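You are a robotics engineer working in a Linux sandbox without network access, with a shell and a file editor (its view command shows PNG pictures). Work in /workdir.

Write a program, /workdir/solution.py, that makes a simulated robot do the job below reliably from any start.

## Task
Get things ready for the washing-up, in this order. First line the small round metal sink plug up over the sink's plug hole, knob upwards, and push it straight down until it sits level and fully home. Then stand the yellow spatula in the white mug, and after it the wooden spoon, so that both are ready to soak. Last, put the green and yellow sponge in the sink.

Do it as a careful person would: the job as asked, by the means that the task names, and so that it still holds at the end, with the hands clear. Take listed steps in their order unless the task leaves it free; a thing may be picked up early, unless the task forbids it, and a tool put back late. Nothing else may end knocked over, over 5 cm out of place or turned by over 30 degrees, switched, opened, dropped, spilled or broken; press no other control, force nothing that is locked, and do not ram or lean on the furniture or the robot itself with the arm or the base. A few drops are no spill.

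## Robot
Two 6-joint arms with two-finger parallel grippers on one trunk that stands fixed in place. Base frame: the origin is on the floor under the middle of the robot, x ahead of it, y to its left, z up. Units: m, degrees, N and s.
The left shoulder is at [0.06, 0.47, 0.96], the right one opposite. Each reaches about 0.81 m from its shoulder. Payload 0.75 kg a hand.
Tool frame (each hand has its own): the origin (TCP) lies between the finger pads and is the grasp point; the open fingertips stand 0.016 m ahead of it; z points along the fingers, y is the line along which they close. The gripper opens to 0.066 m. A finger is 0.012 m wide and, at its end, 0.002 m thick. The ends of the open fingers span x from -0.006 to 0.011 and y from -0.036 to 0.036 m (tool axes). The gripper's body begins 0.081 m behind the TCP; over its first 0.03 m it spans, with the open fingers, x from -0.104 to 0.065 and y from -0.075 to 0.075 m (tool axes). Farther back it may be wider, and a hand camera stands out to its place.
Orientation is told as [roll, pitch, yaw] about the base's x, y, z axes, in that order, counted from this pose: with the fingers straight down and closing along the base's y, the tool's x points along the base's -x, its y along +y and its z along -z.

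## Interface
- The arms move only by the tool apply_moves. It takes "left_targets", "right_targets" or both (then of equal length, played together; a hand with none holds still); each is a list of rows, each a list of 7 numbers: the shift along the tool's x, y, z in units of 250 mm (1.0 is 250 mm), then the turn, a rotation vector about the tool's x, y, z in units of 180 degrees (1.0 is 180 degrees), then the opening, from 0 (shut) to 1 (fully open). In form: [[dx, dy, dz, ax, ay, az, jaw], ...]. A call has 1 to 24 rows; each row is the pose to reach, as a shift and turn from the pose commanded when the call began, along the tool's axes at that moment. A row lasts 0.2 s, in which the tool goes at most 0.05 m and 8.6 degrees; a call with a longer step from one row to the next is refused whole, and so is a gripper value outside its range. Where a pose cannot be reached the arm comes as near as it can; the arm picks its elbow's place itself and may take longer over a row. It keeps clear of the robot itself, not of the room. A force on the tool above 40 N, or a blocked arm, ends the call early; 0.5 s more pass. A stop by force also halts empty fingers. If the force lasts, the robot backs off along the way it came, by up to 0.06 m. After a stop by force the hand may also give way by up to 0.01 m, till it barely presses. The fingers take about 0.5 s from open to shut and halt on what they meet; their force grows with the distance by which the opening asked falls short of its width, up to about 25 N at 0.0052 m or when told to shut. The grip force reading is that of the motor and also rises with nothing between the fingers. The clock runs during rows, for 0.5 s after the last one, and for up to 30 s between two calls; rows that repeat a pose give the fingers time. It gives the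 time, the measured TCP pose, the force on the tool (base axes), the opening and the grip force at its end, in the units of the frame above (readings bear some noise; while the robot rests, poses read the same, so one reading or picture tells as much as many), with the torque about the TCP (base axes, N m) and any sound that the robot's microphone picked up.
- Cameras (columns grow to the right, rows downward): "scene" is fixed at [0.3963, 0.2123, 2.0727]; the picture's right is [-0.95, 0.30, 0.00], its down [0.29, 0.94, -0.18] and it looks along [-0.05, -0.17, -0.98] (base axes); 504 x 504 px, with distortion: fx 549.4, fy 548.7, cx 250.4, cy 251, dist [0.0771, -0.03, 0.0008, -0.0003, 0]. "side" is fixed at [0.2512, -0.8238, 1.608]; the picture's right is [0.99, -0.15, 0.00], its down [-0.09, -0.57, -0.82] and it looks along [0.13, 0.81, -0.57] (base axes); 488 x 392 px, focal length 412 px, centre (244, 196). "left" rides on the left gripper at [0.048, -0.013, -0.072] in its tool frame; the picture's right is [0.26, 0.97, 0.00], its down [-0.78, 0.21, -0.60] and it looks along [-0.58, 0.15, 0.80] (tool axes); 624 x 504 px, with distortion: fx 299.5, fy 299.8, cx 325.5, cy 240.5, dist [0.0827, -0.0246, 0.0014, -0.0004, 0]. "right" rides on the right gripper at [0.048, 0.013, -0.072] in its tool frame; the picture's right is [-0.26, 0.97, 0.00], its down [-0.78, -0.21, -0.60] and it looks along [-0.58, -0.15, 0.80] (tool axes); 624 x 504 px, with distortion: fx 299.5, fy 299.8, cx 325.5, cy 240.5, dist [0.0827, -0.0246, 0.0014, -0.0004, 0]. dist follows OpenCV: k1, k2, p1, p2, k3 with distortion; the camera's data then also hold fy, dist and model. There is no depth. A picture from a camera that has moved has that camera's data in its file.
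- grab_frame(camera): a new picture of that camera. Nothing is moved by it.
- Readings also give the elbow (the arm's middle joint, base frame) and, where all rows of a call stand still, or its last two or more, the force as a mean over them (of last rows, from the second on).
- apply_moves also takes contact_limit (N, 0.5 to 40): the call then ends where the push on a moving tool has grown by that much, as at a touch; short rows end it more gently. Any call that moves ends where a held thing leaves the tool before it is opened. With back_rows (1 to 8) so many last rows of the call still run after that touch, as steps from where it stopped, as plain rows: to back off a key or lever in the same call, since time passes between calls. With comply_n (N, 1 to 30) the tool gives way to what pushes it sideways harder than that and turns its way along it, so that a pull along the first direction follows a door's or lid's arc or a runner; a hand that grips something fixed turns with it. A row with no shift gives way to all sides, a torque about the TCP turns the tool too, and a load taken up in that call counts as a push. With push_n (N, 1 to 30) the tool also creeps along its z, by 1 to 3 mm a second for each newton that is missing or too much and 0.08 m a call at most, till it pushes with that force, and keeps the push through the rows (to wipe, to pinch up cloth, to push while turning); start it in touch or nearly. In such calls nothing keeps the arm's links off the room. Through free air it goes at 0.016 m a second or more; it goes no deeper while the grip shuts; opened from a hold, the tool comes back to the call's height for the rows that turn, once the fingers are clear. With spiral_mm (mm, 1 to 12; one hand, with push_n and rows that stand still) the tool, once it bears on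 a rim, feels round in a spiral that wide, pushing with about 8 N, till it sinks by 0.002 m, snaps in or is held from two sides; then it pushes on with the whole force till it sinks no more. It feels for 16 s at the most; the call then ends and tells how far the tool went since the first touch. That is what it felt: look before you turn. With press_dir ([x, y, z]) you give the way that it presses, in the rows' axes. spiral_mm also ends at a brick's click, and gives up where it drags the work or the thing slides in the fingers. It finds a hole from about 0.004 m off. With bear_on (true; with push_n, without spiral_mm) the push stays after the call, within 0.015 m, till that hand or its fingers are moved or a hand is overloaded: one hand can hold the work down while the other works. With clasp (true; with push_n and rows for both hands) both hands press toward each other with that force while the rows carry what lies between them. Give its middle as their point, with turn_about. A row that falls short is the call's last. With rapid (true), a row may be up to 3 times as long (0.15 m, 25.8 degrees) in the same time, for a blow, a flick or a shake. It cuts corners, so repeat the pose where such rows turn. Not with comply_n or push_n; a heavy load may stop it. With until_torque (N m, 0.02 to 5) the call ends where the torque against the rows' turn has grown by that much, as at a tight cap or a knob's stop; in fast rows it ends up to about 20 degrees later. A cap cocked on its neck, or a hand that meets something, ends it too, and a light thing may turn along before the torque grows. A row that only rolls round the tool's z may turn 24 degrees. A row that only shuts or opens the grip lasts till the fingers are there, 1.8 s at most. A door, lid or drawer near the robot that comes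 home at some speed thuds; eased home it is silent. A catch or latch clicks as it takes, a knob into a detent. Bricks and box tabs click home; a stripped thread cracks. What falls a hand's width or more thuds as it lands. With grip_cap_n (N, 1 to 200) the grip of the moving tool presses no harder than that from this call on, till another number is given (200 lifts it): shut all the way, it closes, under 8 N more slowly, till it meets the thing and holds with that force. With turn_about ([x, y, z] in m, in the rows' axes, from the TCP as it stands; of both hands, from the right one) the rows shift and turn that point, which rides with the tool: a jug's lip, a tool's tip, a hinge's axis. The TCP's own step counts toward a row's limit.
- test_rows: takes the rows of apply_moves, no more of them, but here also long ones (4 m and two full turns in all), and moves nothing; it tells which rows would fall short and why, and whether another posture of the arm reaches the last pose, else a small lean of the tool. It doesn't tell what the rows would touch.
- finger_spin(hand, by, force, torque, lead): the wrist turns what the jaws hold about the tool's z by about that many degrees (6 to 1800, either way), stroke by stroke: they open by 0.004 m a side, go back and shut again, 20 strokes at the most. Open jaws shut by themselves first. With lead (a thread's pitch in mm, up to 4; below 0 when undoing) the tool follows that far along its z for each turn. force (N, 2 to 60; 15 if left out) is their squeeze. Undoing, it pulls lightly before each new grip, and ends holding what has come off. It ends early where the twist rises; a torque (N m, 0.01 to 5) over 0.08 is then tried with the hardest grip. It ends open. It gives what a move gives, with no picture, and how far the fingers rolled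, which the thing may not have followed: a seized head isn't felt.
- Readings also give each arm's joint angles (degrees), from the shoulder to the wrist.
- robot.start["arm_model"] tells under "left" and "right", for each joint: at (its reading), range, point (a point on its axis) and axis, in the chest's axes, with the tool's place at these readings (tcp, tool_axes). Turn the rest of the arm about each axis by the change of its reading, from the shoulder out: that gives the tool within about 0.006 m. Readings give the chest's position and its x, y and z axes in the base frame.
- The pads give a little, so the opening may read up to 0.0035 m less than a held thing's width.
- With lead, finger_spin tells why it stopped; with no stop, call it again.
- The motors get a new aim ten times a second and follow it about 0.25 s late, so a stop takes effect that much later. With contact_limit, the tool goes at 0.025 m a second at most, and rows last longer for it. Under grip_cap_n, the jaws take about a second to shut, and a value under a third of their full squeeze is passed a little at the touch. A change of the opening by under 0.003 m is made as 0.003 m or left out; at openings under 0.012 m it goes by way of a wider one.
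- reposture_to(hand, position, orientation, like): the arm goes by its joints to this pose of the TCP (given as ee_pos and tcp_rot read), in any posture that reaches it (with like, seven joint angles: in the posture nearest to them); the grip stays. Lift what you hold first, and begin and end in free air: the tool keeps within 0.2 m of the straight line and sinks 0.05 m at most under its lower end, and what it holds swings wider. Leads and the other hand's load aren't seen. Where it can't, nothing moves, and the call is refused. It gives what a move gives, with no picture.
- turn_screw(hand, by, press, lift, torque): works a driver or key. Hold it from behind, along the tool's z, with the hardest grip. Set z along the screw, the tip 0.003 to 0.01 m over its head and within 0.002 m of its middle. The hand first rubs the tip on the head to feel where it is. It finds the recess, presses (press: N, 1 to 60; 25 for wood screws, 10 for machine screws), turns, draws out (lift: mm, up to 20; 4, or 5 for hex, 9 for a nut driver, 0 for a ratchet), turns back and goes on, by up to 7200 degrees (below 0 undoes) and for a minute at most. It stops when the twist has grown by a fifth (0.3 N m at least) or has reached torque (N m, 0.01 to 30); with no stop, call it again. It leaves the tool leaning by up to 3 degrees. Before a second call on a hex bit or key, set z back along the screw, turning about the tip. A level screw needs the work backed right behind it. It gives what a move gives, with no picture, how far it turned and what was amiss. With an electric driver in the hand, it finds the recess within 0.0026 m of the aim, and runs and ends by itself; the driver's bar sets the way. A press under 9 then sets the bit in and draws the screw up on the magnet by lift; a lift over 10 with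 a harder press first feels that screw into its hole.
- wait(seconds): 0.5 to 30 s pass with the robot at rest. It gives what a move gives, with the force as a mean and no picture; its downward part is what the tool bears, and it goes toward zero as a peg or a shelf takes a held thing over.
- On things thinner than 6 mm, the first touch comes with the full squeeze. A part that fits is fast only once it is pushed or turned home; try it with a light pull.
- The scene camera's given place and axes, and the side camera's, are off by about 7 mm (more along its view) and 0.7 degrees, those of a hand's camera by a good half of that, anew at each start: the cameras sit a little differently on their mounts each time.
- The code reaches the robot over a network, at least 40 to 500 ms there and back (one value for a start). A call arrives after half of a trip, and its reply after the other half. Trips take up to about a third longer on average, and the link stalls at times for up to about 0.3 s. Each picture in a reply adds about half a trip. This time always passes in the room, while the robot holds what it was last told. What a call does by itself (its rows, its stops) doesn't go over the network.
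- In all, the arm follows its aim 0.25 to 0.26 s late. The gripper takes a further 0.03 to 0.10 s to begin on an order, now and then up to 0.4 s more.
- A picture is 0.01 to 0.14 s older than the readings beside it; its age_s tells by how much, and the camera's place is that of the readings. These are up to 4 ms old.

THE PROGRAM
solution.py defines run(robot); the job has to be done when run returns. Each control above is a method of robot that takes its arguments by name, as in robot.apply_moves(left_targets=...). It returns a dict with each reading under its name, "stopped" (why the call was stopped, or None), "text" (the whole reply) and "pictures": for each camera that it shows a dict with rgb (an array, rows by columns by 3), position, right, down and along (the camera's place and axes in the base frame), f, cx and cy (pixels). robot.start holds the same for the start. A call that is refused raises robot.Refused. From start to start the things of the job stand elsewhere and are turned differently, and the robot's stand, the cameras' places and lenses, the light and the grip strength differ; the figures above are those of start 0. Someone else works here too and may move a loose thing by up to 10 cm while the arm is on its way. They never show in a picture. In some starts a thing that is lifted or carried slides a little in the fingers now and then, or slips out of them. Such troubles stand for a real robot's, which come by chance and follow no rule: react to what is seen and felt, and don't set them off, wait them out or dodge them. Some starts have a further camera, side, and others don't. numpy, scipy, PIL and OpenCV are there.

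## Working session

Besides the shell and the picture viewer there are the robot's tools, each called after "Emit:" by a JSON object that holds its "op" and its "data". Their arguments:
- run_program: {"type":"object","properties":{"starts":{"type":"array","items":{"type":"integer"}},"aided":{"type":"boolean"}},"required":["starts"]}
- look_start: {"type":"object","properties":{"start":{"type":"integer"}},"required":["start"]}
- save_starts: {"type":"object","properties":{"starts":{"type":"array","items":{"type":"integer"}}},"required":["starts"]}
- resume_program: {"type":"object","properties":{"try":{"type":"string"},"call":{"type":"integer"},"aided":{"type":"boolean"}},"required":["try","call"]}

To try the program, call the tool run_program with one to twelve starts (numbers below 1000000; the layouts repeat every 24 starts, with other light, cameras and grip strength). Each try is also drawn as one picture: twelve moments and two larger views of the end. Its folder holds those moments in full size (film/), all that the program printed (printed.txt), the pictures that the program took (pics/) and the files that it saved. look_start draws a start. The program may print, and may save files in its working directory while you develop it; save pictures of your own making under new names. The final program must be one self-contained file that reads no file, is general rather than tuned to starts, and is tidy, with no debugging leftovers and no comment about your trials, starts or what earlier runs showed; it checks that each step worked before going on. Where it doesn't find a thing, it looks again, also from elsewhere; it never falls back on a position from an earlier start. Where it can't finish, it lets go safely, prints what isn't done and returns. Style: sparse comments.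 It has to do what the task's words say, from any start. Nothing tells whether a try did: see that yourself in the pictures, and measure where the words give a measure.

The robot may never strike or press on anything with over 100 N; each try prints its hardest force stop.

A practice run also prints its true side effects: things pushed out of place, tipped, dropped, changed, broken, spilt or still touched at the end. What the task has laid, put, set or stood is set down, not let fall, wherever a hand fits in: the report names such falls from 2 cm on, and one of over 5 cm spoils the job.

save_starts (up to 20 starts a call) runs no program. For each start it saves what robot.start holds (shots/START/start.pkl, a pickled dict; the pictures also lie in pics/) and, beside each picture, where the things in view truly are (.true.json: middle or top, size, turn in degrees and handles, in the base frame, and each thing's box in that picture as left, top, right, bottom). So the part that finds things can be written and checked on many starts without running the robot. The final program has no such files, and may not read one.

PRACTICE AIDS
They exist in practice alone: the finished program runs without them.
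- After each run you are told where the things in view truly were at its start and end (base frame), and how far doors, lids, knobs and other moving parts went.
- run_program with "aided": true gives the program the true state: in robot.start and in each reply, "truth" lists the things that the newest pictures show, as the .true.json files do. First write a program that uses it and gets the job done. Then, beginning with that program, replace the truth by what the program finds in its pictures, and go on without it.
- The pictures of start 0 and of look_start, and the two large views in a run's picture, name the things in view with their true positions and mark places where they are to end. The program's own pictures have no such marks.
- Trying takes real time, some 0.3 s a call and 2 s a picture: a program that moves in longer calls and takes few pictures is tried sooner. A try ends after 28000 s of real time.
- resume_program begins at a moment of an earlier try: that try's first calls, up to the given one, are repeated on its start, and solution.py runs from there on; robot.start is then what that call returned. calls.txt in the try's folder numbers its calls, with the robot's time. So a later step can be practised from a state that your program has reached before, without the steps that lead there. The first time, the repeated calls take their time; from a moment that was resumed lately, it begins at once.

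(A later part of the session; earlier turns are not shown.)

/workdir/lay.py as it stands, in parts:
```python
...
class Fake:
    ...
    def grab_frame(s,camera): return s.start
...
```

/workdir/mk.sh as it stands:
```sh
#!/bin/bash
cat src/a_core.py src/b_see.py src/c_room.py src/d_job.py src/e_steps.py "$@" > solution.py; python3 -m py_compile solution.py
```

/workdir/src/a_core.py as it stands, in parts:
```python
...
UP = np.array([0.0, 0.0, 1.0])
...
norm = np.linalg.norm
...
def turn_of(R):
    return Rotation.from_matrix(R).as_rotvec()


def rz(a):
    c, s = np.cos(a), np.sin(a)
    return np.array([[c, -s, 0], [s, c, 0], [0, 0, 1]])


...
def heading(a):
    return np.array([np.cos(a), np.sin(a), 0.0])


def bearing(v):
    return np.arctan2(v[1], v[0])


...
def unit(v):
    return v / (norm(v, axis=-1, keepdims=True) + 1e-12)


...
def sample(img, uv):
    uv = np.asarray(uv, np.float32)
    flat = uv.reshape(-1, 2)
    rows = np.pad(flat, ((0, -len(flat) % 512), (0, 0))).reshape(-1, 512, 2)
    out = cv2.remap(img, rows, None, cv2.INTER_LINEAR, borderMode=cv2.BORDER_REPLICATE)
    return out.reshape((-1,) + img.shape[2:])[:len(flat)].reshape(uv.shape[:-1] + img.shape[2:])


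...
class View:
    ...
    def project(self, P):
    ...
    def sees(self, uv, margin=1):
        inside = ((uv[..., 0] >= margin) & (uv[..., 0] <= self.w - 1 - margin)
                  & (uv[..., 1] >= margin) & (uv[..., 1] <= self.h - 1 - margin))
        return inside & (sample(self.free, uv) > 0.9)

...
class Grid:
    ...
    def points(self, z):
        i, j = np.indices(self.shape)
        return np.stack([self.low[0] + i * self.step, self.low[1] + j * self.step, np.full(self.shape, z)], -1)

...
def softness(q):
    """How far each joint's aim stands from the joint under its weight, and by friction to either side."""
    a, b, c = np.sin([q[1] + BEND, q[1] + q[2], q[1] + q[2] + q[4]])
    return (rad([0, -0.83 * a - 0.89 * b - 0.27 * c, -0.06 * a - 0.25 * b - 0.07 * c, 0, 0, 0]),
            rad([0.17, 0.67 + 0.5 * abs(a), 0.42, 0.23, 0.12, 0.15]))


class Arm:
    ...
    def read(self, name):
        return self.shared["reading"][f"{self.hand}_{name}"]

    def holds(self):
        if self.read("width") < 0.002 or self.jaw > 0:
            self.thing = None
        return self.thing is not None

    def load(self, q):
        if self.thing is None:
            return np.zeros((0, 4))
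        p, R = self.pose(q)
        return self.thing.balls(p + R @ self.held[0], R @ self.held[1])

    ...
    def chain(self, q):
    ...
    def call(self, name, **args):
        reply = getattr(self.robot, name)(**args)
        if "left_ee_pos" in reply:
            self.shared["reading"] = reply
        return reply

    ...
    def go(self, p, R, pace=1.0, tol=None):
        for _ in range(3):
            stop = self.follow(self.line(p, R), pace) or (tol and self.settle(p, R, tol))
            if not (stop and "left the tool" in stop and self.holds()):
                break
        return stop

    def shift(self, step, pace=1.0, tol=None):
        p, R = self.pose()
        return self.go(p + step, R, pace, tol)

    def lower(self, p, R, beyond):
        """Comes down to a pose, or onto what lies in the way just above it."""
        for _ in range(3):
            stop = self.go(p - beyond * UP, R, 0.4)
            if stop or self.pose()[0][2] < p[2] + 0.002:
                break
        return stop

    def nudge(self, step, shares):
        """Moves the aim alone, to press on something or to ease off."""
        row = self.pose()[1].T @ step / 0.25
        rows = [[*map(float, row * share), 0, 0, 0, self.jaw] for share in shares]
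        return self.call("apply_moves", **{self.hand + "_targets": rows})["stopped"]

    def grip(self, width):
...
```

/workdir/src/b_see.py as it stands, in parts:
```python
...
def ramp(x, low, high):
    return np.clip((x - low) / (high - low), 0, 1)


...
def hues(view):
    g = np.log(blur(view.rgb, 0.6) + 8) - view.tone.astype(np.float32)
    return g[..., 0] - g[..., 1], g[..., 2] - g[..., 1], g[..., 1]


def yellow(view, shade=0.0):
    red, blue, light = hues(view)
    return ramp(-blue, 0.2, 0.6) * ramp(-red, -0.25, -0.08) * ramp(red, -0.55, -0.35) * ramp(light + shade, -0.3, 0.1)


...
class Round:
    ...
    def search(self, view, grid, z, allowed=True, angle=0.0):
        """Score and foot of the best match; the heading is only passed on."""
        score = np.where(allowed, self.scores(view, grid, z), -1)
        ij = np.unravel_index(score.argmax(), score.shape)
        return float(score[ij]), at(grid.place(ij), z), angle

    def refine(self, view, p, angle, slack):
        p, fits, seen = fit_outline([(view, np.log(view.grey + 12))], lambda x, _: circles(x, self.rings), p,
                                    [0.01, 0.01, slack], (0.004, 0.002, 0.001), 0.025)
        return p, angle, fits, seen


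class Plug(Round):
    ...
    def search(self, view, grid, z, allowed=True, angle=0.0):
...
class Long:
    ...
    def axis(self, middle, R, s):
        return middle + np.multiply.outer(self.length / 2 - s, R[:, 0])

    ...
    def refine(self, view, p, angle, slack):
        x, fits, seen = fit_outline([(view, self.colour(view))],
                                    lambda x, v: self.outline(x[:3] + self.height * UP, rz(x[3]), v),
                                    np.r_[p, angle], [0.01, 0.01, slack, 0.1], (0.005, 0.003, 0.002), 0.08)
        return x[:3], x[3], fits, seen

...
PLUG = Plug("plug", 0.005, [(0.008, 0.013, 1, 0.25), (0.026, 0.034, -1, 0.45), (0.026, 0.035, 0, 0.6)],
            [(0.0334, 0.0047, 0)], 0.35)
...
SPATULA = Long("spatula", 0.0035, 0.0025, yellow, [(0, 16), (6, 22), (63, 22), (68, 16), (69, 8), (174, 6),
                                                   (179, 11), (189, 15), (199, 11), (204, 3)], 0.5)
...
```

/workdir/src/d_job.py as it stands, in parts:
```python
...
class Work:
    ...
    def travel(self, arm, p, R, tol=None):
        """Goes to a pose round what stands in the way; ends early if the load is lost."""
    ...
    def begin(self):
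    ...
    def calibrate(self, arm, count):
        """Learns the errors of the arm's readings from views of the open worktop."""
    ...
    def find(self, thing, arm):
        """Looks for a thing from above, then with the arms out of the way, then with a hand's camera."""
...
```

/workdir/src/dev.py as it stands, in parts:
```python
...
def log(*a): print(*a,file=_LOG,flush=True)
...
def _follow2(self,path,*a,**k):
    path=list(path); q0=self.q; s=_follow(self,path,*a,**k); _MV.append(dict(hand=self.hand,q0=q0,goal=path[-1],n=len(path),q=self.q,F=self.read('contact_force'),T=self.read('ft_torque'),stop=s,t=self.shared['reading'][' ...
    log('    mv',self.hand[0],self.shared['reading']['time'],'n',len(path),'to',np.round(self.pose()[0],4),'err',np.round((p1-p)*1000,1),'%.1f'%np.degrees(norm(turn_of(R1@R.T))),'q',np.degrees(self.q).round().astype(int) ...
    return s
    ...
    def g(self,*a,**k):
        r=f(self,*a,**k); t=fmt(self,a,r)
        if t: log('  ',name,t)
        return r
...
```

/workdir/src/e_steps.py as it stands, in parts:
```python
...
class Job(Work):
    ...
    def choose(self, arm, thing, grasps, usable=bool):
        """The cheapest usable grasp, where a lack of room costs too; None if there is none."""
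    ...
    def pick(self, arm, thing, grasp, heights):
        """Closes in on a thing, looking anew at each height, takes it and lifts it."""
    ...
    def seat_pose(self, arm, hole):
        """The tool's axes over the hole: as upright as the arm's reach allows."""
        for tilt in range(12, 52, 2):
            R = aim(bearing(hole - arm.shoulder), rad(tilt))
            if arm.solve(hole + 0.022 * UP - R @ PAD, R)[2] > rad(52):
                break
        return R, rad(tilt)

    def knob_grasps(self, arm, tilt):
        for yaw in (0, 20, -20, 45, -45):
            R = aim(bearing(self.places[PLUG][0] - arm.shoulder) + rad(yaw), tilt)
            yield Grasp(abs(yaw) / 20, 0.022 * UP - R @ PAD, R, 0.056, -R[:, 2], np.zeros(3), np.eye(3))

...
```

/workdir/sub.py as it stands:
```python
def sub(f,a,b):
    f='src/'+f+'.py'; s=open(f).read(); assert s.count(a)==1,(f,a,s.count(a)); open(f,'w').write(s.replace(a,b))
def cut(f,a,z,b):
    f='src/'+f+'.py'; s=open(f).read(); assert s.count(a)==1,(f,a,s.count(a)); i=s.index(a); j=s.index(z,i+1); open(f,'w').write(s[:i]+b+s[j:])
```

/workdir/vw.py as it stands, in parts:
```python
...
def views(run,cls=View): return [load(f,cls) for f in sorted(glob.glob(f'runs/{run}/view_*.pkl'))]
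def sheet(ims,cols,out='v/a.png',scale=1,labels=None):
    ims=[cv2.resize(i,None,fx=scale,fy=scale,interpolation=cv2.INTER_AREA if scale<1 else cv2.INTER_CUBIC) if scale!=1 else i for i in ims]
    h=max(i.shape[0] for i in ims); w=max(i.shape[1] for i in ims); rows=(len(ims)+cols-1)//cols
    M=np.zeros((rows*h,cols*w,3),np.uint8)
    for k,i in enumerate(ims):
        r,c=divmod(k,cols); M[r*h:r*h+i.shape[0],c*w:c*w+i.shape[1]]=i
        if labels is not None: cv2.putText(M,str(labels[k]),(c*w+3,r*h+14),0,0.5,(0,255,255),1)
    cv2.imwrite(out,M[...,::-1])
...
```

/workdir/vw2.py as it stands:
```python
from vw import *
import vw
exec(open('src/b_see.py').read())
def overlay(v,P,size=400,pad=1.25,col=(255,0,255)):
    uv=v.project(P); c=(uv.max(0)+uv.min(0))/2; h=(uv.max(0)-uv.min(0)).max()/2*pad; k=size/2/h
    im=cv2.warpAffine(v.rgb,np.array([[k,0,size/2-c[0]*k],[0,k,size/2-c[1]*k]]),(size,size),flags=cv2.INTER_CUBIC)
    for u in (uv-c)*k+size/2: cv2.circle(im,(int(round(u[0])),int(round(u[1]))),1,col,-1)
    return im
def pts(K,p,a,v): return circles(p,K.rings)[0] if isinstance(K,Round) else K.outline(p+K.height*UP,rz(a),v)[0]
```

```bash
cd /workdir && grep -v -E "search|refine" runs/030_start17/log.txt | cut -c1-220 | tail -45
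```

```text
    mv r 63.3 n 2 to [ 0.2594 -0.1568  0.9623] err [-1.2  0.7  1.7] 0.1 q [ 55  -5 116   1  57  -3] F [2 1 7] w 0.056 
    mv r 64.9 n 1 to [ 0.26   -0.157   0.9598] err [-0.6  0.4 -0.8] 0.1 q [ 55  -5 116   1  57  -3] F [1 2 8] w 0.056 
    mv r 66.7 n 1 to [ 0.264  -0.155   0.9409] err [ 1.2 -1.   0.9] 0.2 q [ 54  -3 118   1  53  -4] F [1 3 8] w 0.056 
   grip right (0,) -> 0.0197 force 20.1
    mv r 71.9 n 3 to [ 0.2657 -0.1546  0.9828] err [ 1.9  0.5 -2. ] 0.5 q [ 54  -6 112   1  62  -3] F [  1  -1 -10] w 0.0197 
   pick => True
   route right margin 0.000
      | heard: thud
      | stopped in row 5 (right hand): the held thing left the tool; the commanded pose is now the measured one
  STOP right 74.5 stopped in row 5 (right hand): the held thing left the tool; the commanded pose is now the measured one
    mv r 74.5 n 17 to [ 0.4425 -0.149   0.9692] err [-61.6  20.5 149.9] 8.2 q [38 18 83  0 66  4] F [-7 -5 -4] w 0.0 stopped in row 5 (right hand): the held thing left the tool; the commanded pose is now the measured one
   seat => FAILED
      TRUE plug (0.558, -0.165, 0.753) -70.0 0
  view 8 scene
   spot => FAILED
   route right margin 0.000
    mv r 79.3 n 19 to [ 0.2414 -0.5186  1.1182] err [ 1.4  1.4 -1.8] 0.7 q [-23 -30 106   1 103 -25] F [ 9 -3  7] w 0.0 
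  view 9 scene
   spot => FAILED
   spot => True
   choose plug cost 1.0 p [0.0007 0.0002 0.0314] tilt 12 yaw 14 open 0.056
   grip right (0.056,) -> 0.0564 force 0.0
   route right margin -0.014
    mv r 87.3 n 30 to [ 0.5195 -0.1471  0.9071] err [-2.5 -2.  -1.3] 0.7 q [34 35 68 -3 66 20] F [-18 -13  -2] w 0.0564 
  view 10 right t 88.8  fixed False tcp [ 0.52   -0.1466  0.9068] innov [ 0.5  0.5 -0.2] [ 0. -0.  0.]
   confirm => True
    mv r 91.6 n 5 to [ 0.5407 -0.141   0.8368] err [1.4 0.9 3.9] 0.5 q [33 44 67 -4 58 19] F [-20 -13   5] w 0.0564 
    mv r 93.2 n 1 to [ 0.5425 -0.1397  0.8353] err [3.3 2.2 2.4] 1.1 q [33 44 67 -3 56 19] F [2 1 9] w 0.0564 
    mv r 94.8 n 1 to [ 0.5371 -0.145   0.8274] err [-2.3 -3.  -5.7] 1.4 q [33 43 69 -3 56 20] F [16 11  0] w 0.0564 
    mv r 96.3 n 1 to [ 0.5395 -0.1436  0.8325] err [ 0.2 -1.8 -0.5] 0.3 q [33 43 68 -3 57 20] F [-19 -13   0] w 0.0564 
  view 11 right t 97.8  fixed False tcp [ 0.54   -0.1432  0.8325] innov [ 0.5  0.4 -0. ] [-0.   0.   0.1]
   confirm => True
    mv r 100.4 n 2 to [ 0.5514 -0.1462  0.7921] err [ 2.5 -7.  -0.9] 0.6 q [32 49 65 -4 54 20] F [-19 -12   5] w 0.0564 
    mv r 102.1 n 1 to [ 0.552  -0.1465  0.7924] err [ 3.1 -7.3 -0.5] 0.6 q [32 50 64 -5 55 20] F [-28 -26   6] w 0.0564 
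      | stopped in row 3 (right hand): the force on the tool passed its limit at 40 N (the readings are from after the stop); the commanded pose is now the measured one
  STOP right 103.7 stopped in row 3 (right hand): the force on the tool passed its limit at 40 N (the readings are from after the stop); the commanded pose is now the measured one
    mv r 103.7 n 1 to [ 0.5524 -0.1474  0.793 ] err [ 3.6 -8.2  0.1] 0.5 q [32 50 64 -5 56 20] F [-7 -6  0] w 0.0564 stopped in row 3 (right hand): the force on the tool passed its limit at 40 N (the readings are from af
   grip right (0.056,) -> 0.0564 force 0.0
    mv r 107.3 n 5 to [ 0.5517 -0.1475  0.8661] err [-0.8 -0.1 -7.1] 0.4 q [32 44 60 -4 66 18] F [-4 -2 -8] w 0.0564 
   pick => FAILED
  view 12 scene
   spot => FAILED
   route right margin -0.028
   route right margin -0.028
cpu 14.941488306
```

```bash
cd /workdir && grep -v -E "search|refine" runs/030_start16/log.txt | cut -c1-200 | sed -n '48,140p'
```

```text
    mv r 59.7 n 18 to [ 0.5519 -0.0734  0.8272] err [1.8 1.8 6. ] 0.8 q [41 49 62 -7 39 14] F [4 4 6] w 0.0192 
    mv r 60.9 n 1 to [ 0.5505 -0.0746  0.8206] err [ 0.3  0.7 -0.5] 0.1 q [41 50 63 -8 38 14] F [5 4 5] w 0.0192 
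      TRUE plug (0.556, -0.057, 0.802) 93.0 0
  view 9 right t 61.9  fixed False tcp [ 0.5505 -0.0754  0.8201] innov [ 0.  -0.8 -0.5] [ 0.   0.1 -0.2]
    mv r 63.8 n 5 to [ 0.6155 -0.128   0.8078] err [-0.3 -0.1 -1.1] 0.2 q [33 56 53 -1 42  2] F [-24 -14   2] w 0.0192 
    mv r 65.5 n 2 to [ 0.6155 -0.1271  0.7719] err [-0.4  0.8  0.1] 0.6 q [33 60 52  0 39  1] F [-19 -11   5] w 0.0192 
      TRUE plug (0.622, -0.109, 0.755) 93.0 1
  view 10 right t 66.6  fixed False tcp [ 0.6165 -0.127   0.7721] innov [1.  0.1 0.2] [ 0.2 -0.2 -0. ]
   match 0.46 [ 0.6158 -0.1259  0.7417] span 0.007
   plug_offset [ 0.6187 -0.1274  0.7417] [-2.9  1.6  0. ]
    mv r 68.3 n 1 to [ 0.6174 -0.1304  0.7761] err [-2.  -1.8 -6.8] 0.9 q [32 59 52 -1 40  1] F [-3 -2 -9] w 0.0192 
    mv r 69.5 n 1 to [ 0.6195 -0.1294  0.783 ] err [ 0.1 -0.8  0.1] 0.1 q [32 59 51 -1 41  1] F [-3 -2 -9] w 0.0192 
    mv r 71.0 n 1 to [ 0.6217 -0.1256  0.7802] err [2.3 3.  8.3] 0.9 q [32 60 51  0 39  1] F [4 4 4] w 0.0192 
    mv r 72.2 n 1 to [ 0.6196 -0.1297  0.7712] err [ 0.2 -1.1 -0.7] 0.2 q [32 60 52  0 39  1] F [1 1 5] w 0.0192 
      TRUE plug (0.625, -0.112, 0.754) 93.0 0
  view 11 right t 73.2  fixed False tcp [ 0.6196 -0.1298  0.771 ] innov [-0.  -0.1 -0.2] [-0.1 -0.   0. ]
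   match 0.42 [ 0.6185 -0.1287  0.7417] span 0.007
   plug_offset [ 0.6189 -0.1276  0.7417] [-0.4 -1.1  0. ]
   nudge [-0.0071 -0.0043 -0.0333] F [9.4, 6.1, 18.8] at [ 0.6226 -0.1285  0.7693]
   nudge [0.0092 0.0055 0.0429] F [-26.3, -16.4, 3.5] at [ 0.6211 -0.1296  0.7747]
   grip right (0.056,) -> 0.056 force 0.1
    mv r 81.5 n 4 to [ 0.5906 -0.1493  0.8206] err [ -0.8  -1.7 -15. ] 1.4 q [32 48 65 -1 39  1] F [22 13 -8] w 0.056 
   seat => True
      TRUE plug (0.625, -0.113, 0.753) 95.0 0
  view 12 right t 82.5  fixed False tcp [ 0.5905 -0.1493  0.8208] innov [-0.2  0.   0.2] [-0.1 -0.   0.1]
   match 0.46 [ 0.6217 -0.1296  0.7426] span 0.05
   plug_offset [ 0.6186 -0.128   0.7426] [ 3.1 -1.6  0. ]
   route right margin 0.000
    mv r 88.0 n 27 to [ 0.2367 -0.518   1.1214] err [-3.3  2.   1.4] 0.5 q [-11 -32 107   1 106 -12] F [0 2 8] w 0.056 
   route left margin 0.000
    mv l 90.1 n 11 to [0.2991 0.3379 1.0667] err [ 2.3  1.4 -1.8] 1.0 q [-29 -26 115   0  77   0] F [-1  3  4] w 0.066 
  view 13 left t 91.2  fixed True tcp [0.2993 0.3213 1.063 ] innov [  0.2 -16.6  -3.7] [ 1.4  0.  -1.7]
   route left margin 0.000
    mv l 95.8 n 31 to [0.42   0.5142 1.0254] err [ 1.   0.6 -0.5] 0.5 q [ 28  15  87 -37 105 125] F [-12  -8  -4] w 0.066 
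  view 14 left t 96.8  fixed True tcp [0.4166 0.5086 1.0271] innov [-3.4 -5.6  1.8] [ 1.1  0.6 -0.8]
   route left margin 0.000
    mv l 104.3 n 58 to [0.2177 0.2752 1.0006] err [-1.2  2.5  2.2] 0.5 q [ -85  -28  139   45   75 -107] F [  1 -11   2] w 0.066 
  view 15 left t 105.4  fixed True tcp [0.2192 0.275  1.0016] innov [ 1.5 -0.1  1. ] [-0.5  0.9  0. ]
  view 16 scene
   spot => True
  view 17 scene
   spot => True
   choose spatula cost 0.2 p [-0.0414  0.      0.018 ] tilt 24 yaw 0 open 0.036
   grip left (0.036,) -> 0.036 force 0.1
   route left margin 0.000
    mv l 112.9 n 47 to [0.423  0.3069 1.0503] err [ 1.3 -0.1  2.4] 0.7 q [ -9   2  92 -25  82  85] F [-14   1  -7] w 0.036 
  view 18 left t 114.0  fixed True tcp [0.4243 0.3072 1.0506] innov [1.3 0.3 0.3] [-0.1  0.1 -0.1]
   confirm => FAILED
   spot => FAILED
   pick => FAILED
  view 19 scene
   spot => FAILED
   route left margin 0.000
    mv l 119.3 n 15 to [0.2385 0.5205 1.121 ] err [-1.5  0.5  1. ] 0.7 q [ 23 -30 106  -1 104  22] F [9 2 7] w 0.036 
  view 20 scene
   spot => True
  view 21 scene
   spot => True
   choose spatula cost 0.2 p [-0.0414  0.      0.018 ] tilt 24 yaw 0 open 0.036
   grip left (0.036,) -> 0.036 force 0.1
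   route left margin 0.000
    mv l 124.8 n 15 to [0.4229 0.3059 1.0496] err [ 1.2 -1.1  1.6] 0.3 q [ -9   2  92 -26  82  85] F [-12   3  -4] w 0.036 
      TRUE mug (0.529, 0.191, 0.957) 82.0 0
  view 22 left t 125.9  fixed True tcp [0.4232 0.3058 1.0497] innov [ 0.3 -0.   0.1] [-0.1 -0.   0. ]
   confirm => FAILED
   spot => FAILED
   pick => FAILED
  view 23 scene
   spot => FAILED
   route left margin 0.000
    mv l 131.3 n 15 to [0.2406 0.5207 1.1189] err [ 0.6  0.8 -1.2] 0.4 q [ 23 -30 106  -1 104  22] F [9 3 4] w 0.036 
  view 24 scene
   spot => True
  view 25 scene
   spot => True
   choose spatula cost 0.2 p [-0.0414  0.      0.018 ] tilt 24 yaw 0 open 0.036
   grip left (0.036,) -> 0.036 force 0.0
   route left margin 0.000
    mv l 136.8 n 15 to [0.4227 0.3077 1.0496] err [1.1 0.8 1.6] 0.3 q [ -9   2  92 -26  82  85] F [-11   2  -2] w 0.036 
  view 26 left t 137.9  fixed True tcp [0.4229 0.3073 1.0497] innov [ 0.2 -0.5  0. ] [ 0.   0.  -0.1]
   confirm => FAILED
   spot => FAILED
   pick => FAILED
  view 27 scene
   spot => FAILED
   route left margin 0.000
    mv l 143.2 n 15 to [0.2396 0.5181 1.1194] err [-0.4 -1.9 -0.6] 0.4 q [ 23 -31 106  -1 103  21] F [10  3  7] w 0.036 
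  view 28 scene
   spot => True
  view 29 scene
   spot => True
   choose spatula cost 0.2 p [-0.0414  0.      0.018 ] tilt 24 yaw 0 open 0.036
   grip left (0.036,) -> 0.036 force 0.0
```

```bash
cd /workdir && cat > x11.py <<'E'
import re,glob,numpy as np
np.set_printoptions(precision=1,suppress=True)
for r in sorted(glob.glob('runs/02[459]_*')+glob.glob('runs/03*')):
    hole=None; out=[]; plug=None
    for l in open(r+'/log.txt'):
        m=re.search(r'TRUE kitchen sink plug hole \(([^)]*)\)',l)
        if m: hole=np.array(eval(m.group(1)))
        m=re.search(r'TRUE plug \(([^)]*)\)',l)
        if m: plug=np.array(eval(m.group(1)))
        if 'nudge' in l and '-0.0' in l.split(']')[0].split()[-1]: out.append('PUSH')
        m=re.search(r'plug_offset \[[^\]]*\] \[([^\]]*)\]',l)
        if m and hole is not None:
            e=np.array([float(x) for x in m.group(1).split()])[:2]
            out.append('t(%2.0f,%2.0f) m(%4.1f,%4.1f)'%(*((plug-hole)[:2]*1000),*e))
    print(r[5:],' '.join(out))
E
python3 x11.py
```

```text
024_start1 t(-1, 0) m(-1.1,-0.8) PUSH t( 2, 2) m( 3.4, 1.7)
024_start19 t(-1, 1) m(-0.6, 2.1) t( 1,-1) m( 4.7, 1.6) t(-4,-3) m(-3.0,-2.7) t(-1, 0) m(-4.7,-0.5) t( 4,-1) m( 3.7,-0.6) PUSH t( 1,-3) m(-2.4,-2.6)
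024_start23 t(-2, 0) m(-2.9,-1.1) t( 1, 1) m(-0.5,-0.2) PUSH t( 0, 1) m( 0.8,-0.6)
024_start8 t(-2, 2) m(-2.0, 1.6) t(-1, 2) m(-0.6, 2.1) t(-2,-1) m(-2.6,-1.1) t(-1, 1) m(-0.8, 1.9) t(-1, 0) m(-1.4, 1.0) PUSH t(-3,-1) m(-4.4,-2.4) t(-2, 1) m(-1.3, 1.3) PUSH t(-3, 0) m(-2.6, 0.5)
025_start0 t(-2,-1) m(-1.0,-0.8) PUSH t(-3,-3) m(-1.4,-1.7)
025_start19 t(-1, 0) m(-1.0, 0.2) PUSH t( 1, 1) m( 1.9, 1.7)
025_start23 t(-2,-1) m(-2.5,-1.5) t( 0, 1) m( 1.4, 0.3) PUSH t(-1, 0) m(-0.4,-0.5)
025_start4 t(-1, 0) m(-3.0,-0.2) t( 2, 2) m( 3.5, 1.4) t(-1, 0) m(-0.2, 0.2) PUSH t(-4,-1) m(-3.8,-2.6) t( 0, 0) m(-2.7,-0.2) t( 2, 2) m( 1.9, 1.9) t(-1, 0) m(-2.3,-0.8) t( 1, 1) m( 2.3, 0.9) t( 0, 0) m(-2.7,-0.2) PUSH t( 1, 1) m(-0.1, 0.8)
025_start5 t(-2, 1) m(-3.8, 1.1) t( 4, 0) m( 1.6, 0.1) PUSH t( 4,-1) m( 2.2,-2.0)
025_start6 t(-2, 1) m(-1.5, 0.2) PUSH t(-1, 1) m(-0.7,-0.6)
025_start7 t(-3,-1) m(-2.3,-0.5) t( 1,-2) m( 0.4,-1.8) PUSH t(-1,-3) m(-0.5,-4.1) t(-2,-1) m(-2.3,-0.5) t(-2,-1) m(-3.0,-0.3) t( 1, 0) m(-0.5,-0.1) PUSH t(-3, 0) m(-2.7,-1.0)
025_start9 t(-4,-1) m(-5.5,-0.3) t( 2,-1) m(-0.6,-0.6) PUSH t( 1,-1) m(-1.3,-1.5)
029_start10 t(-2, 1) m(-2.0, 1.5) t( 0, 0) m(-2.2,-0.2) t( 2, 0) m( 3.1, 0.3) t(-1,-3) m(-0.6,-3.2) t( 1, 0) m( 2.8, 0.9) PUSH t( 3,-1) m( 3.7,-1.3)
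029_start11 t(-3,-2) m(-3.2,-0.9) t(-1, 0) m( 0.7,-0.0) PUSH t(-3,-1) m(-1.7,-2.1)
029_start12 t(-2,-1) m(-3.1,-1.5) t( 2, 0) m( 1.7,-0.1) PUSH t( 2,-2) m( 2.2,-3.0)
029_start13 t( 2, 0) m( 4.1, 1.1) t(-3,-1) m(-0.3, 0.5) PUSH t(-3,-1) m(-2.7,-0.5)
029_start14 t(-4, 0) m(-2.5,-0.2) t(-3, 0) m(-2.8, 0.3) t(-2, 2) m(-2.5, 1.6) t( 1,-1) m( 1.7,-0.4) PUSH t(-1, 1) m(-0.6,-0.8)
029_start15 t(-3, 0) m(-2.9, 0.3) t( 1,-3) m(-0.0,-3.2) t( 0,-2) m(-1.7,-2.1) t( 3,-2) m( 3.8,-2.1) t( 1,-1) m( 2.2,-1.6) PUSH t( 0,-2) m(-0.1,-3.2)
029_start19 t(-1, 2) m( 0.3, 2.6) t(-2, 0) m(-2.6, 0.3) t( 1,-2) m( 0.2,-2.5) t( 0, 0) m( 1.5, 0.5) PUSH t( 0, 0) m(-2.5,-0.3)
029_start23 t(-2, 0) m(-0.1,-0.0) PUSH t(-2, 1) m(-1.8,-0.7)
030_start0 t(-1, 0) m(-1.7,-0.5) PUSH t(-3,-4) m(-2.6,-4.2) t(-1, 1) m(-4.0, 2.5) t( 4,-3) m( 0.1,-0.9) PUSH t( 2,-5) m( 3.5,-4.0)
030_start13 t(-1, 0) m(-1.5,-0.5) PUSH t(-3,-1) m(-1.4,-0.7)
030_start16 t(-1, 1) m(-2.9, 1.6) t( 2,-2) m(-0.4,-1.1) PUSH t( 2,-3) m( 3.1,-1.6)
030_start17 
030_start18 t(-1, 0) m(-1.0,-0.9) PUSH t( 3, 1) m( 1.4, 1.0)
030_start20 t(-1,-2) m(-0.6,-1.5) PUSH t(-3,-5) m(-2.8,-4.5) t(-2,-1) m(-2.8,-0.7) t(-1, 1) m(-1.7, 2.0) t( 0, 1) m( 1.0, 1.2) PUSH t(-1, 1) m(-0.5,-0.6)
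030_start21 t(-3, 0) m(-3.5,-0.3) t( 0, 1) m(-0.4, 0.5) PUSH t(-2, 0) m(-3.1,-0.5)
030_start22 t(-1, 0) m(-1.2,-0.5) PUSH t(-4,-2) m(-5.1,-3.2) t(-3, 2) m(-2.2, 0.6) t(-2, 0) m(-2.3,-1.3) t( 0, 1) m( 1.8, 0.3) PUSH t(-4,-1) m(-6.7,-1.0) t(-3, 3) m(-3.6, 2.4) t( 1, 1) m( 1.9, 0.9) t( 1,-1) m( 2.2,-0.8) t( 0, 1) m( 0.6, 0.6) PUSH t(-4,-1) m(-6.3,-2.9) t(-3, 0) m(-2.4,-1.3) t( 0,-1) m(-0.1,-1.6) PUSH t(-4,-3) m(-5.1,-3.2) t(-3, 2) m(-2.5, 1.1) t(-1, 1) m(-1.8, 0.9) t( 0, 1) m(-1.4, 0.4) PUSH t(-4,-1) m(-4.3,-0.9) t(-2, 0) m(-2.9,-0.3) t( 1, 1) m( 1.0, 0.5) PUSH t(-3,-1) m(-5.1,-1.8) t(-2, 2) m(-2.6, 1.2) t( 1, 2) m( 1.8, 1.1) t(-2, 2) m(-2.5, 0.9) t( 0, 0) m( 1.3, 0.1) PUSH t(-3,-2) m(-2.9,-0.9)
```

```bash
cd /workdir && sed -n 30,60p runs/030_start22/calls.txt | cut -c1-140; grep -n -E "nudge|view|plug_offset" runs/030_start22/log.txt | sed -n 8,20p | cut -c1-160; grep -l "not pressed" runs/*/*.txt | head; ls runs/030_start22 | head -20
```

```text
30 54.8 s apply_moves
31 55.9 s wait
32 55.9 s grab_frame
33 57.8 s apply_moves
34 59.4 s apply_moves
35 60.4 s wait
36 60.5 s grab_frame
37 63.3 s apply_moves
38 64.9 s apply_moves
39 66.9 s apply_moves
40 68.6 s apply_moves
41 69.7 s wait
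42 69.8 s grab_frame
43 71.0 s apply_moves
44 72.1 s apply_moves
45 73.2 s wait
46 73.2 s grab_frame
47 74.9 s apply_moves
48 76.3 s apply_moves
49 77.5 s apply_moves
50 78.4 s apply_moves
51 80.2 s apply_moves
52 81.7 s apply_moves
53 82.8 s wait
54 82.8 s grab_frame
55 84.8 s apply_moves
56 86.3 s apply_moves
57 87.4 s wait
58 87.4 s grab_frame
59 89.1 s apply_moves
60 90.6 s apply_moves
63:  view 7 right t 44.5  fixed False tcp [ 0.2696 -0.1134  1.0036] innov [-0.2  0.1 -0.5] [-0.  0.  0.]
75:  view 8 right t 55.9  fixed False tcp [ 0.5322 -0.1501  0.8228] innov [-1.1 -0.9 -2.2] [-0.2  0.1  0.1]
82:  view 9 right t 60.4  fixed False tcp [ 0.589  -0.2129  0.7737] innov [-0.1 -0.3 -0.5] [-0.  0. -0.]
85:   plug_offset [ 0.5891 -0.213   0.7429] [-1.2 -0.5  0. ]
86:   nudge [-0.0061 -0.0029 -0.0269] F [5.7, 3.7, 19.5] at [ 0.5912 -0.2122  0.7678]
87:   nudge [0.008  0.0038 0.0354] F [-21.2, -9.9, 1.9] at [ 0.5881 -0.2143  0.7742]
92:  view 10 right t 69.7  fixed False tcp [ 0.5748 -0.2206  0.8365] innov [-0.3  0.   0.1] [-0.  0.  0.]
95:   plug_offset [ 0.5886 -0.213   0.7448] [-5.1 -3.2  0. ]
100:  view 11 right t 73.2  fixed False tcp [ 0.5729 -0.2222  0.8345] innov [-0.1 -0.2 -0. ] [-0.  0. -0.]
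112:  view 12 right t 82.8  fixed False tcp [ 0.5317 -0.1515  0.822 ] innov [-0.1 -0.   0.1] [ 0. -0.  0.]
119:  view 13 right t 87.4  fixed False tcp [ 0.5869 -0.2121  0.7796] innov [0.5 0.3 0. ] [ 0.  -0.1  0. ]
122:   plug_offset [ 0.5889 -0.213   0.7434] [-2.2  0.6  0. ]
126:  view 14 right t 91.7  fixed False tcp [ 0.5877 -0.2137  0.7786] innov [-1.2 -0.6 -1.6] [-0.2  0.5 -0.3]
calls.txt
film
film.png
log.txt
mv.pkl
pics
printed.txt
solution.py
view_000.pkl
view_001.pkl
view_002.pkl
view_003.pkl
view_004.pkl
view_005.pkl
view_006.pkl
view_007.pkl
view_008.pkl
view_009.pkl
view_010.pkl
view_011.pkl
```

```bash
cd /workdir && grep -n -A8 "view 18 " runs/030_start16/log.txt | cut -c1-200; python3 - <<'E'
from vw2 import *
V=views('030_start16')
v=V[18]; m=(yellow(v)*v.free*255).astype(np.uint8)
print(v.tone, V[15].tone, V[17].tone)
sheet([v.rgb,np.repeat(m[...,None],3,2),V[13].rgb,V[17].rgb],2,scale=0.8)
E
```

```text
135:  view 18 left t 114.0  fixed True tcp [0.4243 0.3072 1.0506] innov [1.3 0.3 0.3] [-0.1  0.1 -0.1]
136-   search spatula 0.07 [0.4186 0.2847 0.91  ] -87
137-   refine spatula [0.4189 0.2862 0.9099] -93 fits 0.57 seen 0.56
138-   confirm => FAILED
139-   search spatula 0.16 [0.3466 0.1597 0.91  ] -154
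140-   spot => FAILED
141-   pick => FAILED
142-  view 19 scene
143-   search spatula 0.64 [0.4186 0.2707 0.91  ] -93
[4.6073 4.5134 4.3907] [4.6073 4.5134 4.3907] [4.4339 4.3196 4.1897]
```

View /workdir/v/a.png

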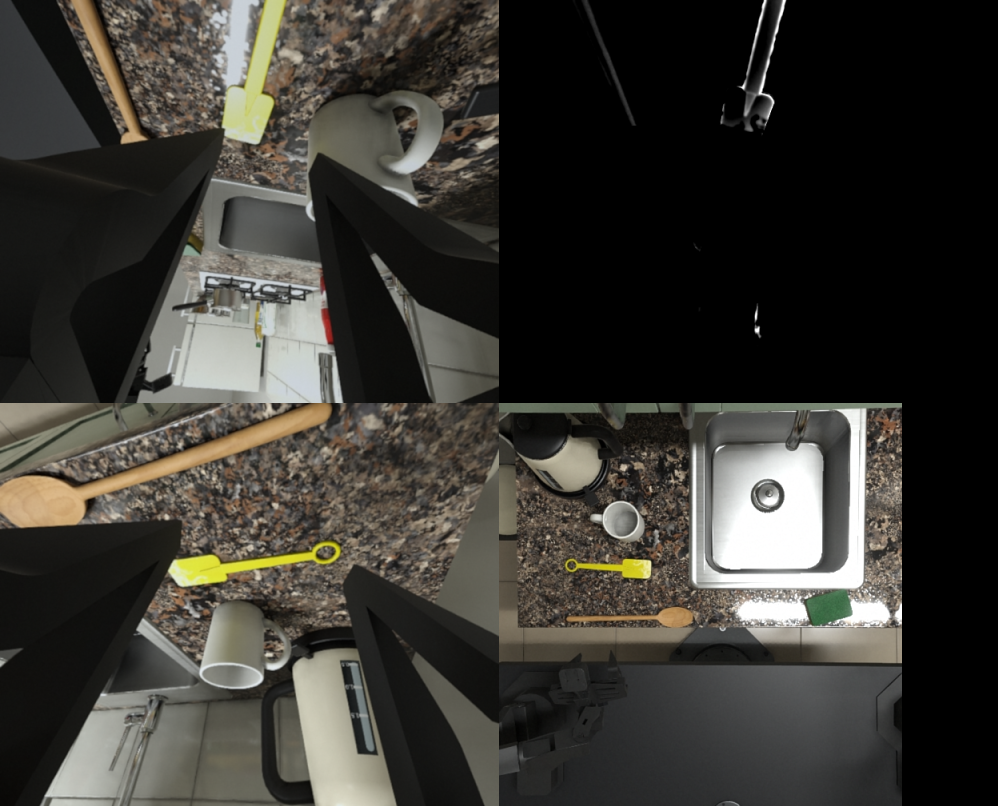

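```bash
cd /workdir && cat > x12.py <<'E'
from vw2 import *
import glob,re
L=pickle.load(open('lay.pkl','rb'))
# hue statistics on the spatula's axis in hand views and scene views, against the surroundings
rows=[]
for r in sorted(glob.glob('runs/02[59]_*')+glob.glob('runs/03*')):
    for k,v in enumerate(views(r[5:])):
        if 'spatula' not in v.places or v.tone is None or v.tag=='right': continue
        if v.tag=='left' and (v.width<0.02 or not v.fixed and v.tool_p[2]>1.0): continue
        p,a=v.places['spatula']
        if v.tag=='left' and not (v.width<0.04 and norm((v.tool_p-p)[:2])<0.08): continue
        if v.tag=='scene' and k>0: continue
        s=np.arange(0.01,0.16,0.004); P=SPATULA.axis(p+0.0035*UP,rz(a),s); uv=v.project(P); ok=v.sees(uv)
        if ok.sum()<10: continue
        red,blue,light=[sample(x,uv)[ok] for x in hues(v)]
        rows.append((np.median(blue),r[5:],k,v.tag,np.percentile(blue,[10,50,90]).round(2),np.percentile(red,[10,50,90]).round(2),np.percentile(light,[10,50,90]).round(2),np.median(sample(v.rgb,uv)[ok],0)))
rows.sort(key=lambda r:-r[0])
for r in rows[:22]+rows[-3:]: print(*r[1:])
E
python3 x12.py
```

```text
030_start16 18 left [-0.36 -0.24 -0.2 ] [-0.13 -0.13 -0.12] [0.86 0.86 0.87] [201. 208. 142.]
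030_start16 30 left [-0.38 -0.25 -0.21] [-0.13 -0.13 -0.12] [1.04 1.05 1.05] [244. 252. 172.]
030_start16 22 left [-0.35 -0.25 -0.21] [-0.13 -0.13 -0.12] [1.   1.01 1.01] [233. 241. 164.]
030_start16 26 left [-0.38 -0.25 -0.21] [-0.13 -0.13 -0.12] [0.97 0.98 0.98] [227. 234. 159.]
030_start16 38 left [-0.39 -0.26 -0.22] [-0.13 -0.13 -0.12] [0.89 0.89 0.9 ] [207. 215. 144.]
030_start16 42 left [-0.39 -0.26 -0.2 ] [-0.13 -0.13 -0.12] [0.94 0.94 0.95] [219.  226.  150.5]
030_start16 34 left [-0.38 -0.27 -0.21] [-0.13 -0.13 -0.12] [0.91 0.91 0.92] [212. 219. 145.]
025_start9 17 left [-0.8  -0.64 -0.54] [-0.09 -0.09 -0.08] [1.02 1.04 1.05] [223. 215.  93.]
029_start14 20 left [-1.06 -0.72 -0.46] [-0.08 -0.07 -0.07] [0.85 0.9  0.93] [234. 221.  94.]
030_start22 52 left [-1.15 -0.8  -0.61] [-0.09 -0.08 -0.07] [0.86 0.92 0.94] [213.  199.5  71. ]
029_start14 21 left [-1.42 -1.16 -0.45] [-0.07 -0.07 -0.06] [0.84 0.86 0.92] [223.  210.5  55.5]
030_start21 24 left [-1.85 -1.17 -0.71] [-0.06 -0.04 -0.04] [0.13 0.21 0.62] [89.5 85.  15.5]
025_start9 18 left [-1.3  -1.21 -0.76] [-0.08 -0.08 -0.08] [0.95 0.97 1.01] [208. 200.  45.]
030_start22 53 left [-1.52 -1.22 -0.56] [-0.08 -0.08 -0.07] [0.92 0.94 0.98] [221. 205.  45.]
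029_start23 17 left [-1.77 -1.26 -0.61] [-0.06 -0.04 -0.04] [0.17 0.2  0.44] [123.  109.   19.5]
025_start19 18 left [-1.63 -1.26 -0.59] [-0.05 -0.04 -0.03] [0.15 0.21 0.47] [139. 136.  30.]
025_start23 18 left [-1.53 -1.27 -0.63] [-0.05 -0.04 -0.03] [0.2  0.24 0.39] [125. 111.  19.]
025_start0 17 left [-1.63 -1.28 -0.82] [-0.07 -0.06 -0.05] [0.19 0.27 0.5 ] [143.  129.5  22. ]
029_start19 31 left [-1.81 -1.29 -0.59] [-0.05 -0.04 -0.03] [0.12 0.18 0.51] [137. 136.  28.]
029_start19 25 left [-1.67 -1.3  -0.58] [-0.05 -0.04 -0.04] [0.16 0.21 0.44] [143.  140.5  30. ]
025_start5 18 left [-1.4  -1.31 -0.92] [-0.07 -0.05 -0.04] [0.24 0.44 0.68] [119. 112.  18.]
029_start12 19 left [-2.02 -1.32 -0.66] [-0.07 -0.06 -0.05] [0.18 0.29 0.67] [125.5 113.   16.5]
030_start20 33 left [-3.1  -2.54 -1.59] [-0.08 -0.07 -0.06] [0.69 0.93 0.95] [229.  213.    5.5]
030_start20 27 left [-3.12 -2.78 -1.51] [-0.08 -0.07 -0.07] [0.91 0.94 0.95] [231. 215.   3.]
030_start20 32 left [-3.1  -2.85 -1.42] [-0.08 -0.07 -0.07] [0.9  0.93 0.94] [230. 213.   3.]
```

```bash
cd /workdir && python3 - <<'E'
from sub import *
sub('b_see','''    return ramp(-blue, 0.2, 0.6) * ramp(-red, -0.25, -0.08) * ramp(red, -0.55, -0.35) * ramp(light + shade, -0.3, 0.1)
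''','''    deep = ramp(-blue, 0.2, 0.6) * ramp(-red, -0.25, -0.08) * ramp(red, -0.55, -0.35) * ramp(light + shade, -0.3, 0.1)
    glaring = ramp(-blue, 0.06, 0.2) * ramp(-red, 0.03, 0.09) * ramp(red, -0.3, -0.2) * ramp(light, 0.55, 0.75)
    return np.maximum(deep, glaring)
''')
E
cat > x13.py <<'E'
from vw2 import *
import glob
def deep(view,shade=0):
    red, blue, light = hues(view)
    return ramp(-blue, 0.2, 0.6) * ramp(-red, -0.25, -0.08) * ramp(red, -0.55, -0.35) * ramp(light + shade, -0.3, 0.1)
res=[]
for r in sorted(glob.glob('runs/02[59]_*')+glob.glob('runs/03*')):
    for k,v in enumerate(views(r[5:])):
        if getattr(v,'tone',None) is None: continue
        d=(yellow(v)-deep(v))*v.free; res.append((d.sum(),r[5:],k))
res.sort(reverse=True); print(res[:30])
ims=[]; seen=set()
for _,r,k in res:
    if r in seen: continue
    seen.add(r); v=load(f'runs/{r}/view_{k:03d}.pkl'); ims+=[v.rgb,np.repeat((yellow(v)*v.free*255).astype(np.uint8)[...,None],3,2)]
    if len(ims)>=12: break
sheet(ims,4,scale=0.5)
v=views('030_start16')[18]; old,ang=v.places['spatula']; g=Grid(old-0.15,old+0.15,0.002)
sc,p,a=SPATULA.search(v,g,old[2],norm(g.points(old[2])-old,axis=-1)<0.02,ang); print(sc,p,a,SPATULA.refine(v,p,a,0.001),old,ang)
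E
python3 x13.py
```

```text
[(np.float32(3787.8918), '030_start16', 30), (np.float32(3765.6108), '030_start16', 22), (np.float32(3732.1697), '030_start16', 26), (np.float32(3727.1082), '030_start16', 42), (np.float32(3683.6626), '030_start16', 18), (np.float32(3671.183), '030_start16', 38), (np.float32(3606.9265), '030_start16', 34), (np.float32(1409.5942), '025_start6', 13), (np.float32(1367.9633), '029_start10', 17), (np.float32(1311.0306), '025_start0', 11), (np.float32(1305.8212), '029_start15', 16), (np.float32(1176.2648), '025_start4', 22), (np.float32(1088.8586), '025_start23', 12), (np.float32(1074.7058), '029_start23', 11), (np.float32(1005.0087), '025_start5', 13), (np.float32(955.45264), '029_start12', 14), (np.float32(931.29767), '029_start12', 13), (np.float32(930.57513), '025_start23', 14), (np.float32(929.5511), '029_start11', 13), (np.float32(926.103), '030_start21', 12), (np.float32(908.6602), '030_start21', 13), (np.float32(898.3131), '029_start11', 12), (np.float32(888.55554), '030_start18', 12), (np.float32(886.6294), '029_start23', 13), (np.float32(865.30835), '029_start14', 21), (np.float32(775.7667), '029_start15', 15), (np.float32(764.1439), '025_start5', 12), (np.float32(763.2775), '025_start0', 13), (np.float32(752.0257), '025_start4', 24), (np.float32(733.20685), '025_start9', 17)]
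0.4501037001609802 [0.4176 0.2697 0.91  ] -1.6221857387871979 (array([0.4181, 0.2673, 0.9097]), np.float64(-1.6173609085010312), np.float64(0.75), np.float64(0.5901639344262295)) [0.4196 0.2657 0.91  ] -1.6221857387871979
```

View /workdir/v/a.png

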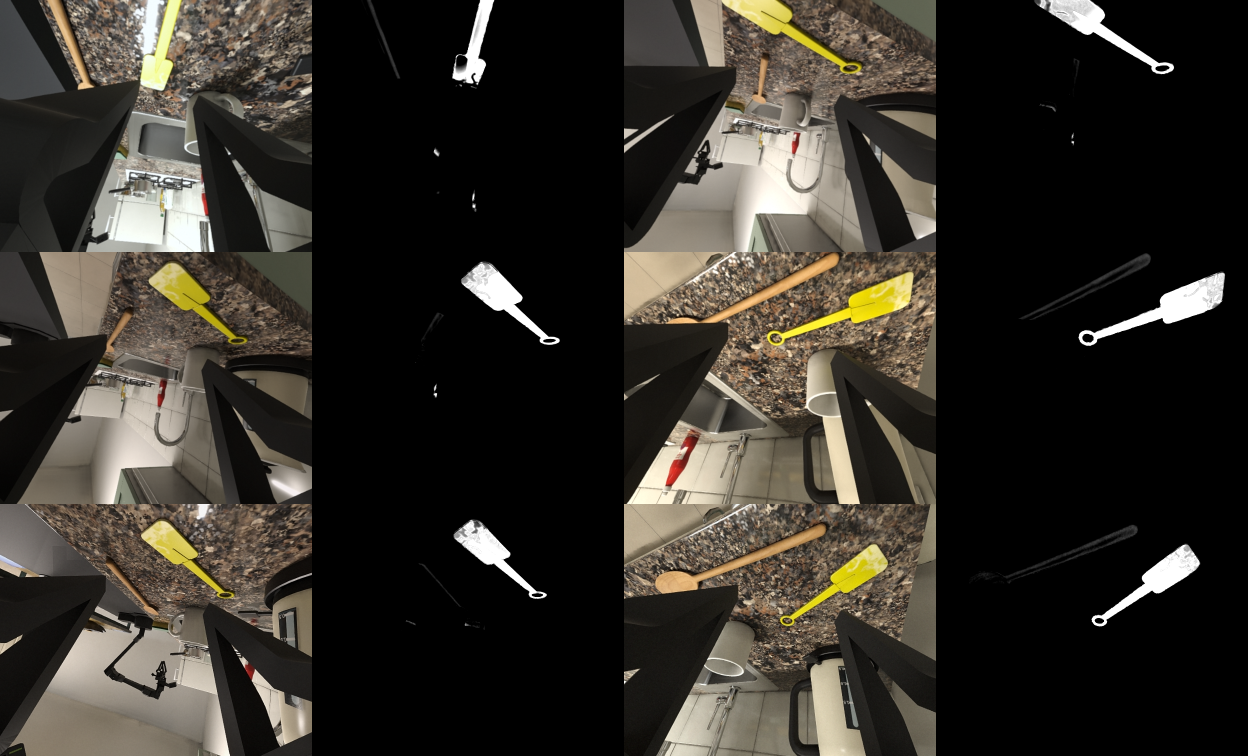

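```bash
cd /workdir && cat > src/exp13.py <<'E'

def run(robot):
    np.set_printoptions(precision=1, suppress=True, linewidth=200)
    J=Job(robot); J.begin(); arm=J.right; J.calibrate(arm,3)
    R,tilt=J.seat_pose(arm,J.room.hole)
    for _ in range(3):
        J.find(PLUG,arm)
        if J.pick(arm,PLUG,J.choose(arm,PLUG,J.knob_grasps(arm,tilt)),(0.14,0.06)): break
    hole=J.room.hole; goal=hole-R@arm.held[0]
    J.travel(arm,goal+0.035*UP,R)
    f=open('out.txt','w')
    def tr(tag):
        t=[t for t in robot.grab_frame(camera='right')['truth'] if t['name']=='plug'][0]
        c=np.array(t.get('precise',t['centre'])); q=arm.q; p=arm.chain(q)[0]
        if tag=='down': tr.c,tr.q,tr.p=c,q,p
        E=rz(bearing(hole-arm.shoulder))
        print(tag.ljust(8),'plug',(c-tr.c)@E*1000,t.get('tilt'),'tcp',(p-tr.p)@E*1000,'dq',np.round(np.degrees(q-tr.q),2).tolist(),'F',np.array(arm.read('contact_force'))@E,file=f,flush=True)
    def aimto(aimed,aims):
        p0,R0=arm.chain(aimed)[:2]
        rows=[[*map(float,R0.T@(p-p0)/0.25),*map(float,turn_of(R0.T@R)/np.pi),arm.jaw] for p,R in (arm.chain(q)[:2] for q in aims)]
        return arm.call('apply_moves',right_targets=rows)['stopped']
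    back=-heading(bearing(hole-arm.shoulder)); reach=norm((hole-arm.shoulder)[:2])
    push=0.08*reach**2*unit(0.25*back-UP)
    print('reach',reach,'tilt',np.degrees(tilt),file=f)
    for variant in 'ABAB':
        if not arm.holds(): break
        arm.go(goal+0.012*UP,R,0.4,0.005); arm.lower(goal,R,0.002)
        print(variant,'lead',np.round(np.degrees(arm.lead),2).tolist(),file=f); tr('down')
        if variant=='A':
            arm.nudge(push/2,(0.2,0.5,0.8,1,1)); tr('half')
            arm.nudge(push/2,(0.3,0.6,1,1,1)); tr('full')
            arm.nudge(-push,(0.15,0.4,0.65,0.85,1)); tr('back')
            arm.nudge(-0.015*reach*unit(push),(0.5,1)); tr('over')
        else:
            q=arm.q; sag,stick=softness(q); aimed=q+sag+arm.lead
            d=0.08*reach; top=q+sag+np.array([0,stick[1]+d,0.15*d,0,0,0])
            aimto(aimed,[aimed+(top-aimed)*s for s in (0.1,0.25,0.4,0.55,0.7,0.85,1,1,1,1)]); tr('full')
            q=arm.q; end=q+softness(q)[0]
            aimto(top,[top+(end-top)*s for s in (0.15,0.4,0.65,0.85,1)]); tr('back')
        arm.lead=np.zeros(6); th,h=arm.thing,arm.held
        arm.grip(0.056); tr('open')
        arm.shift(0.012*UP,0.4); tr('up'); arm.lower(goal,R,0.001)
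        arm.grip(0); arm.thing=th
    print('ok')
E
./mk.sh src/exp13.py
```

```text
(no output)
```

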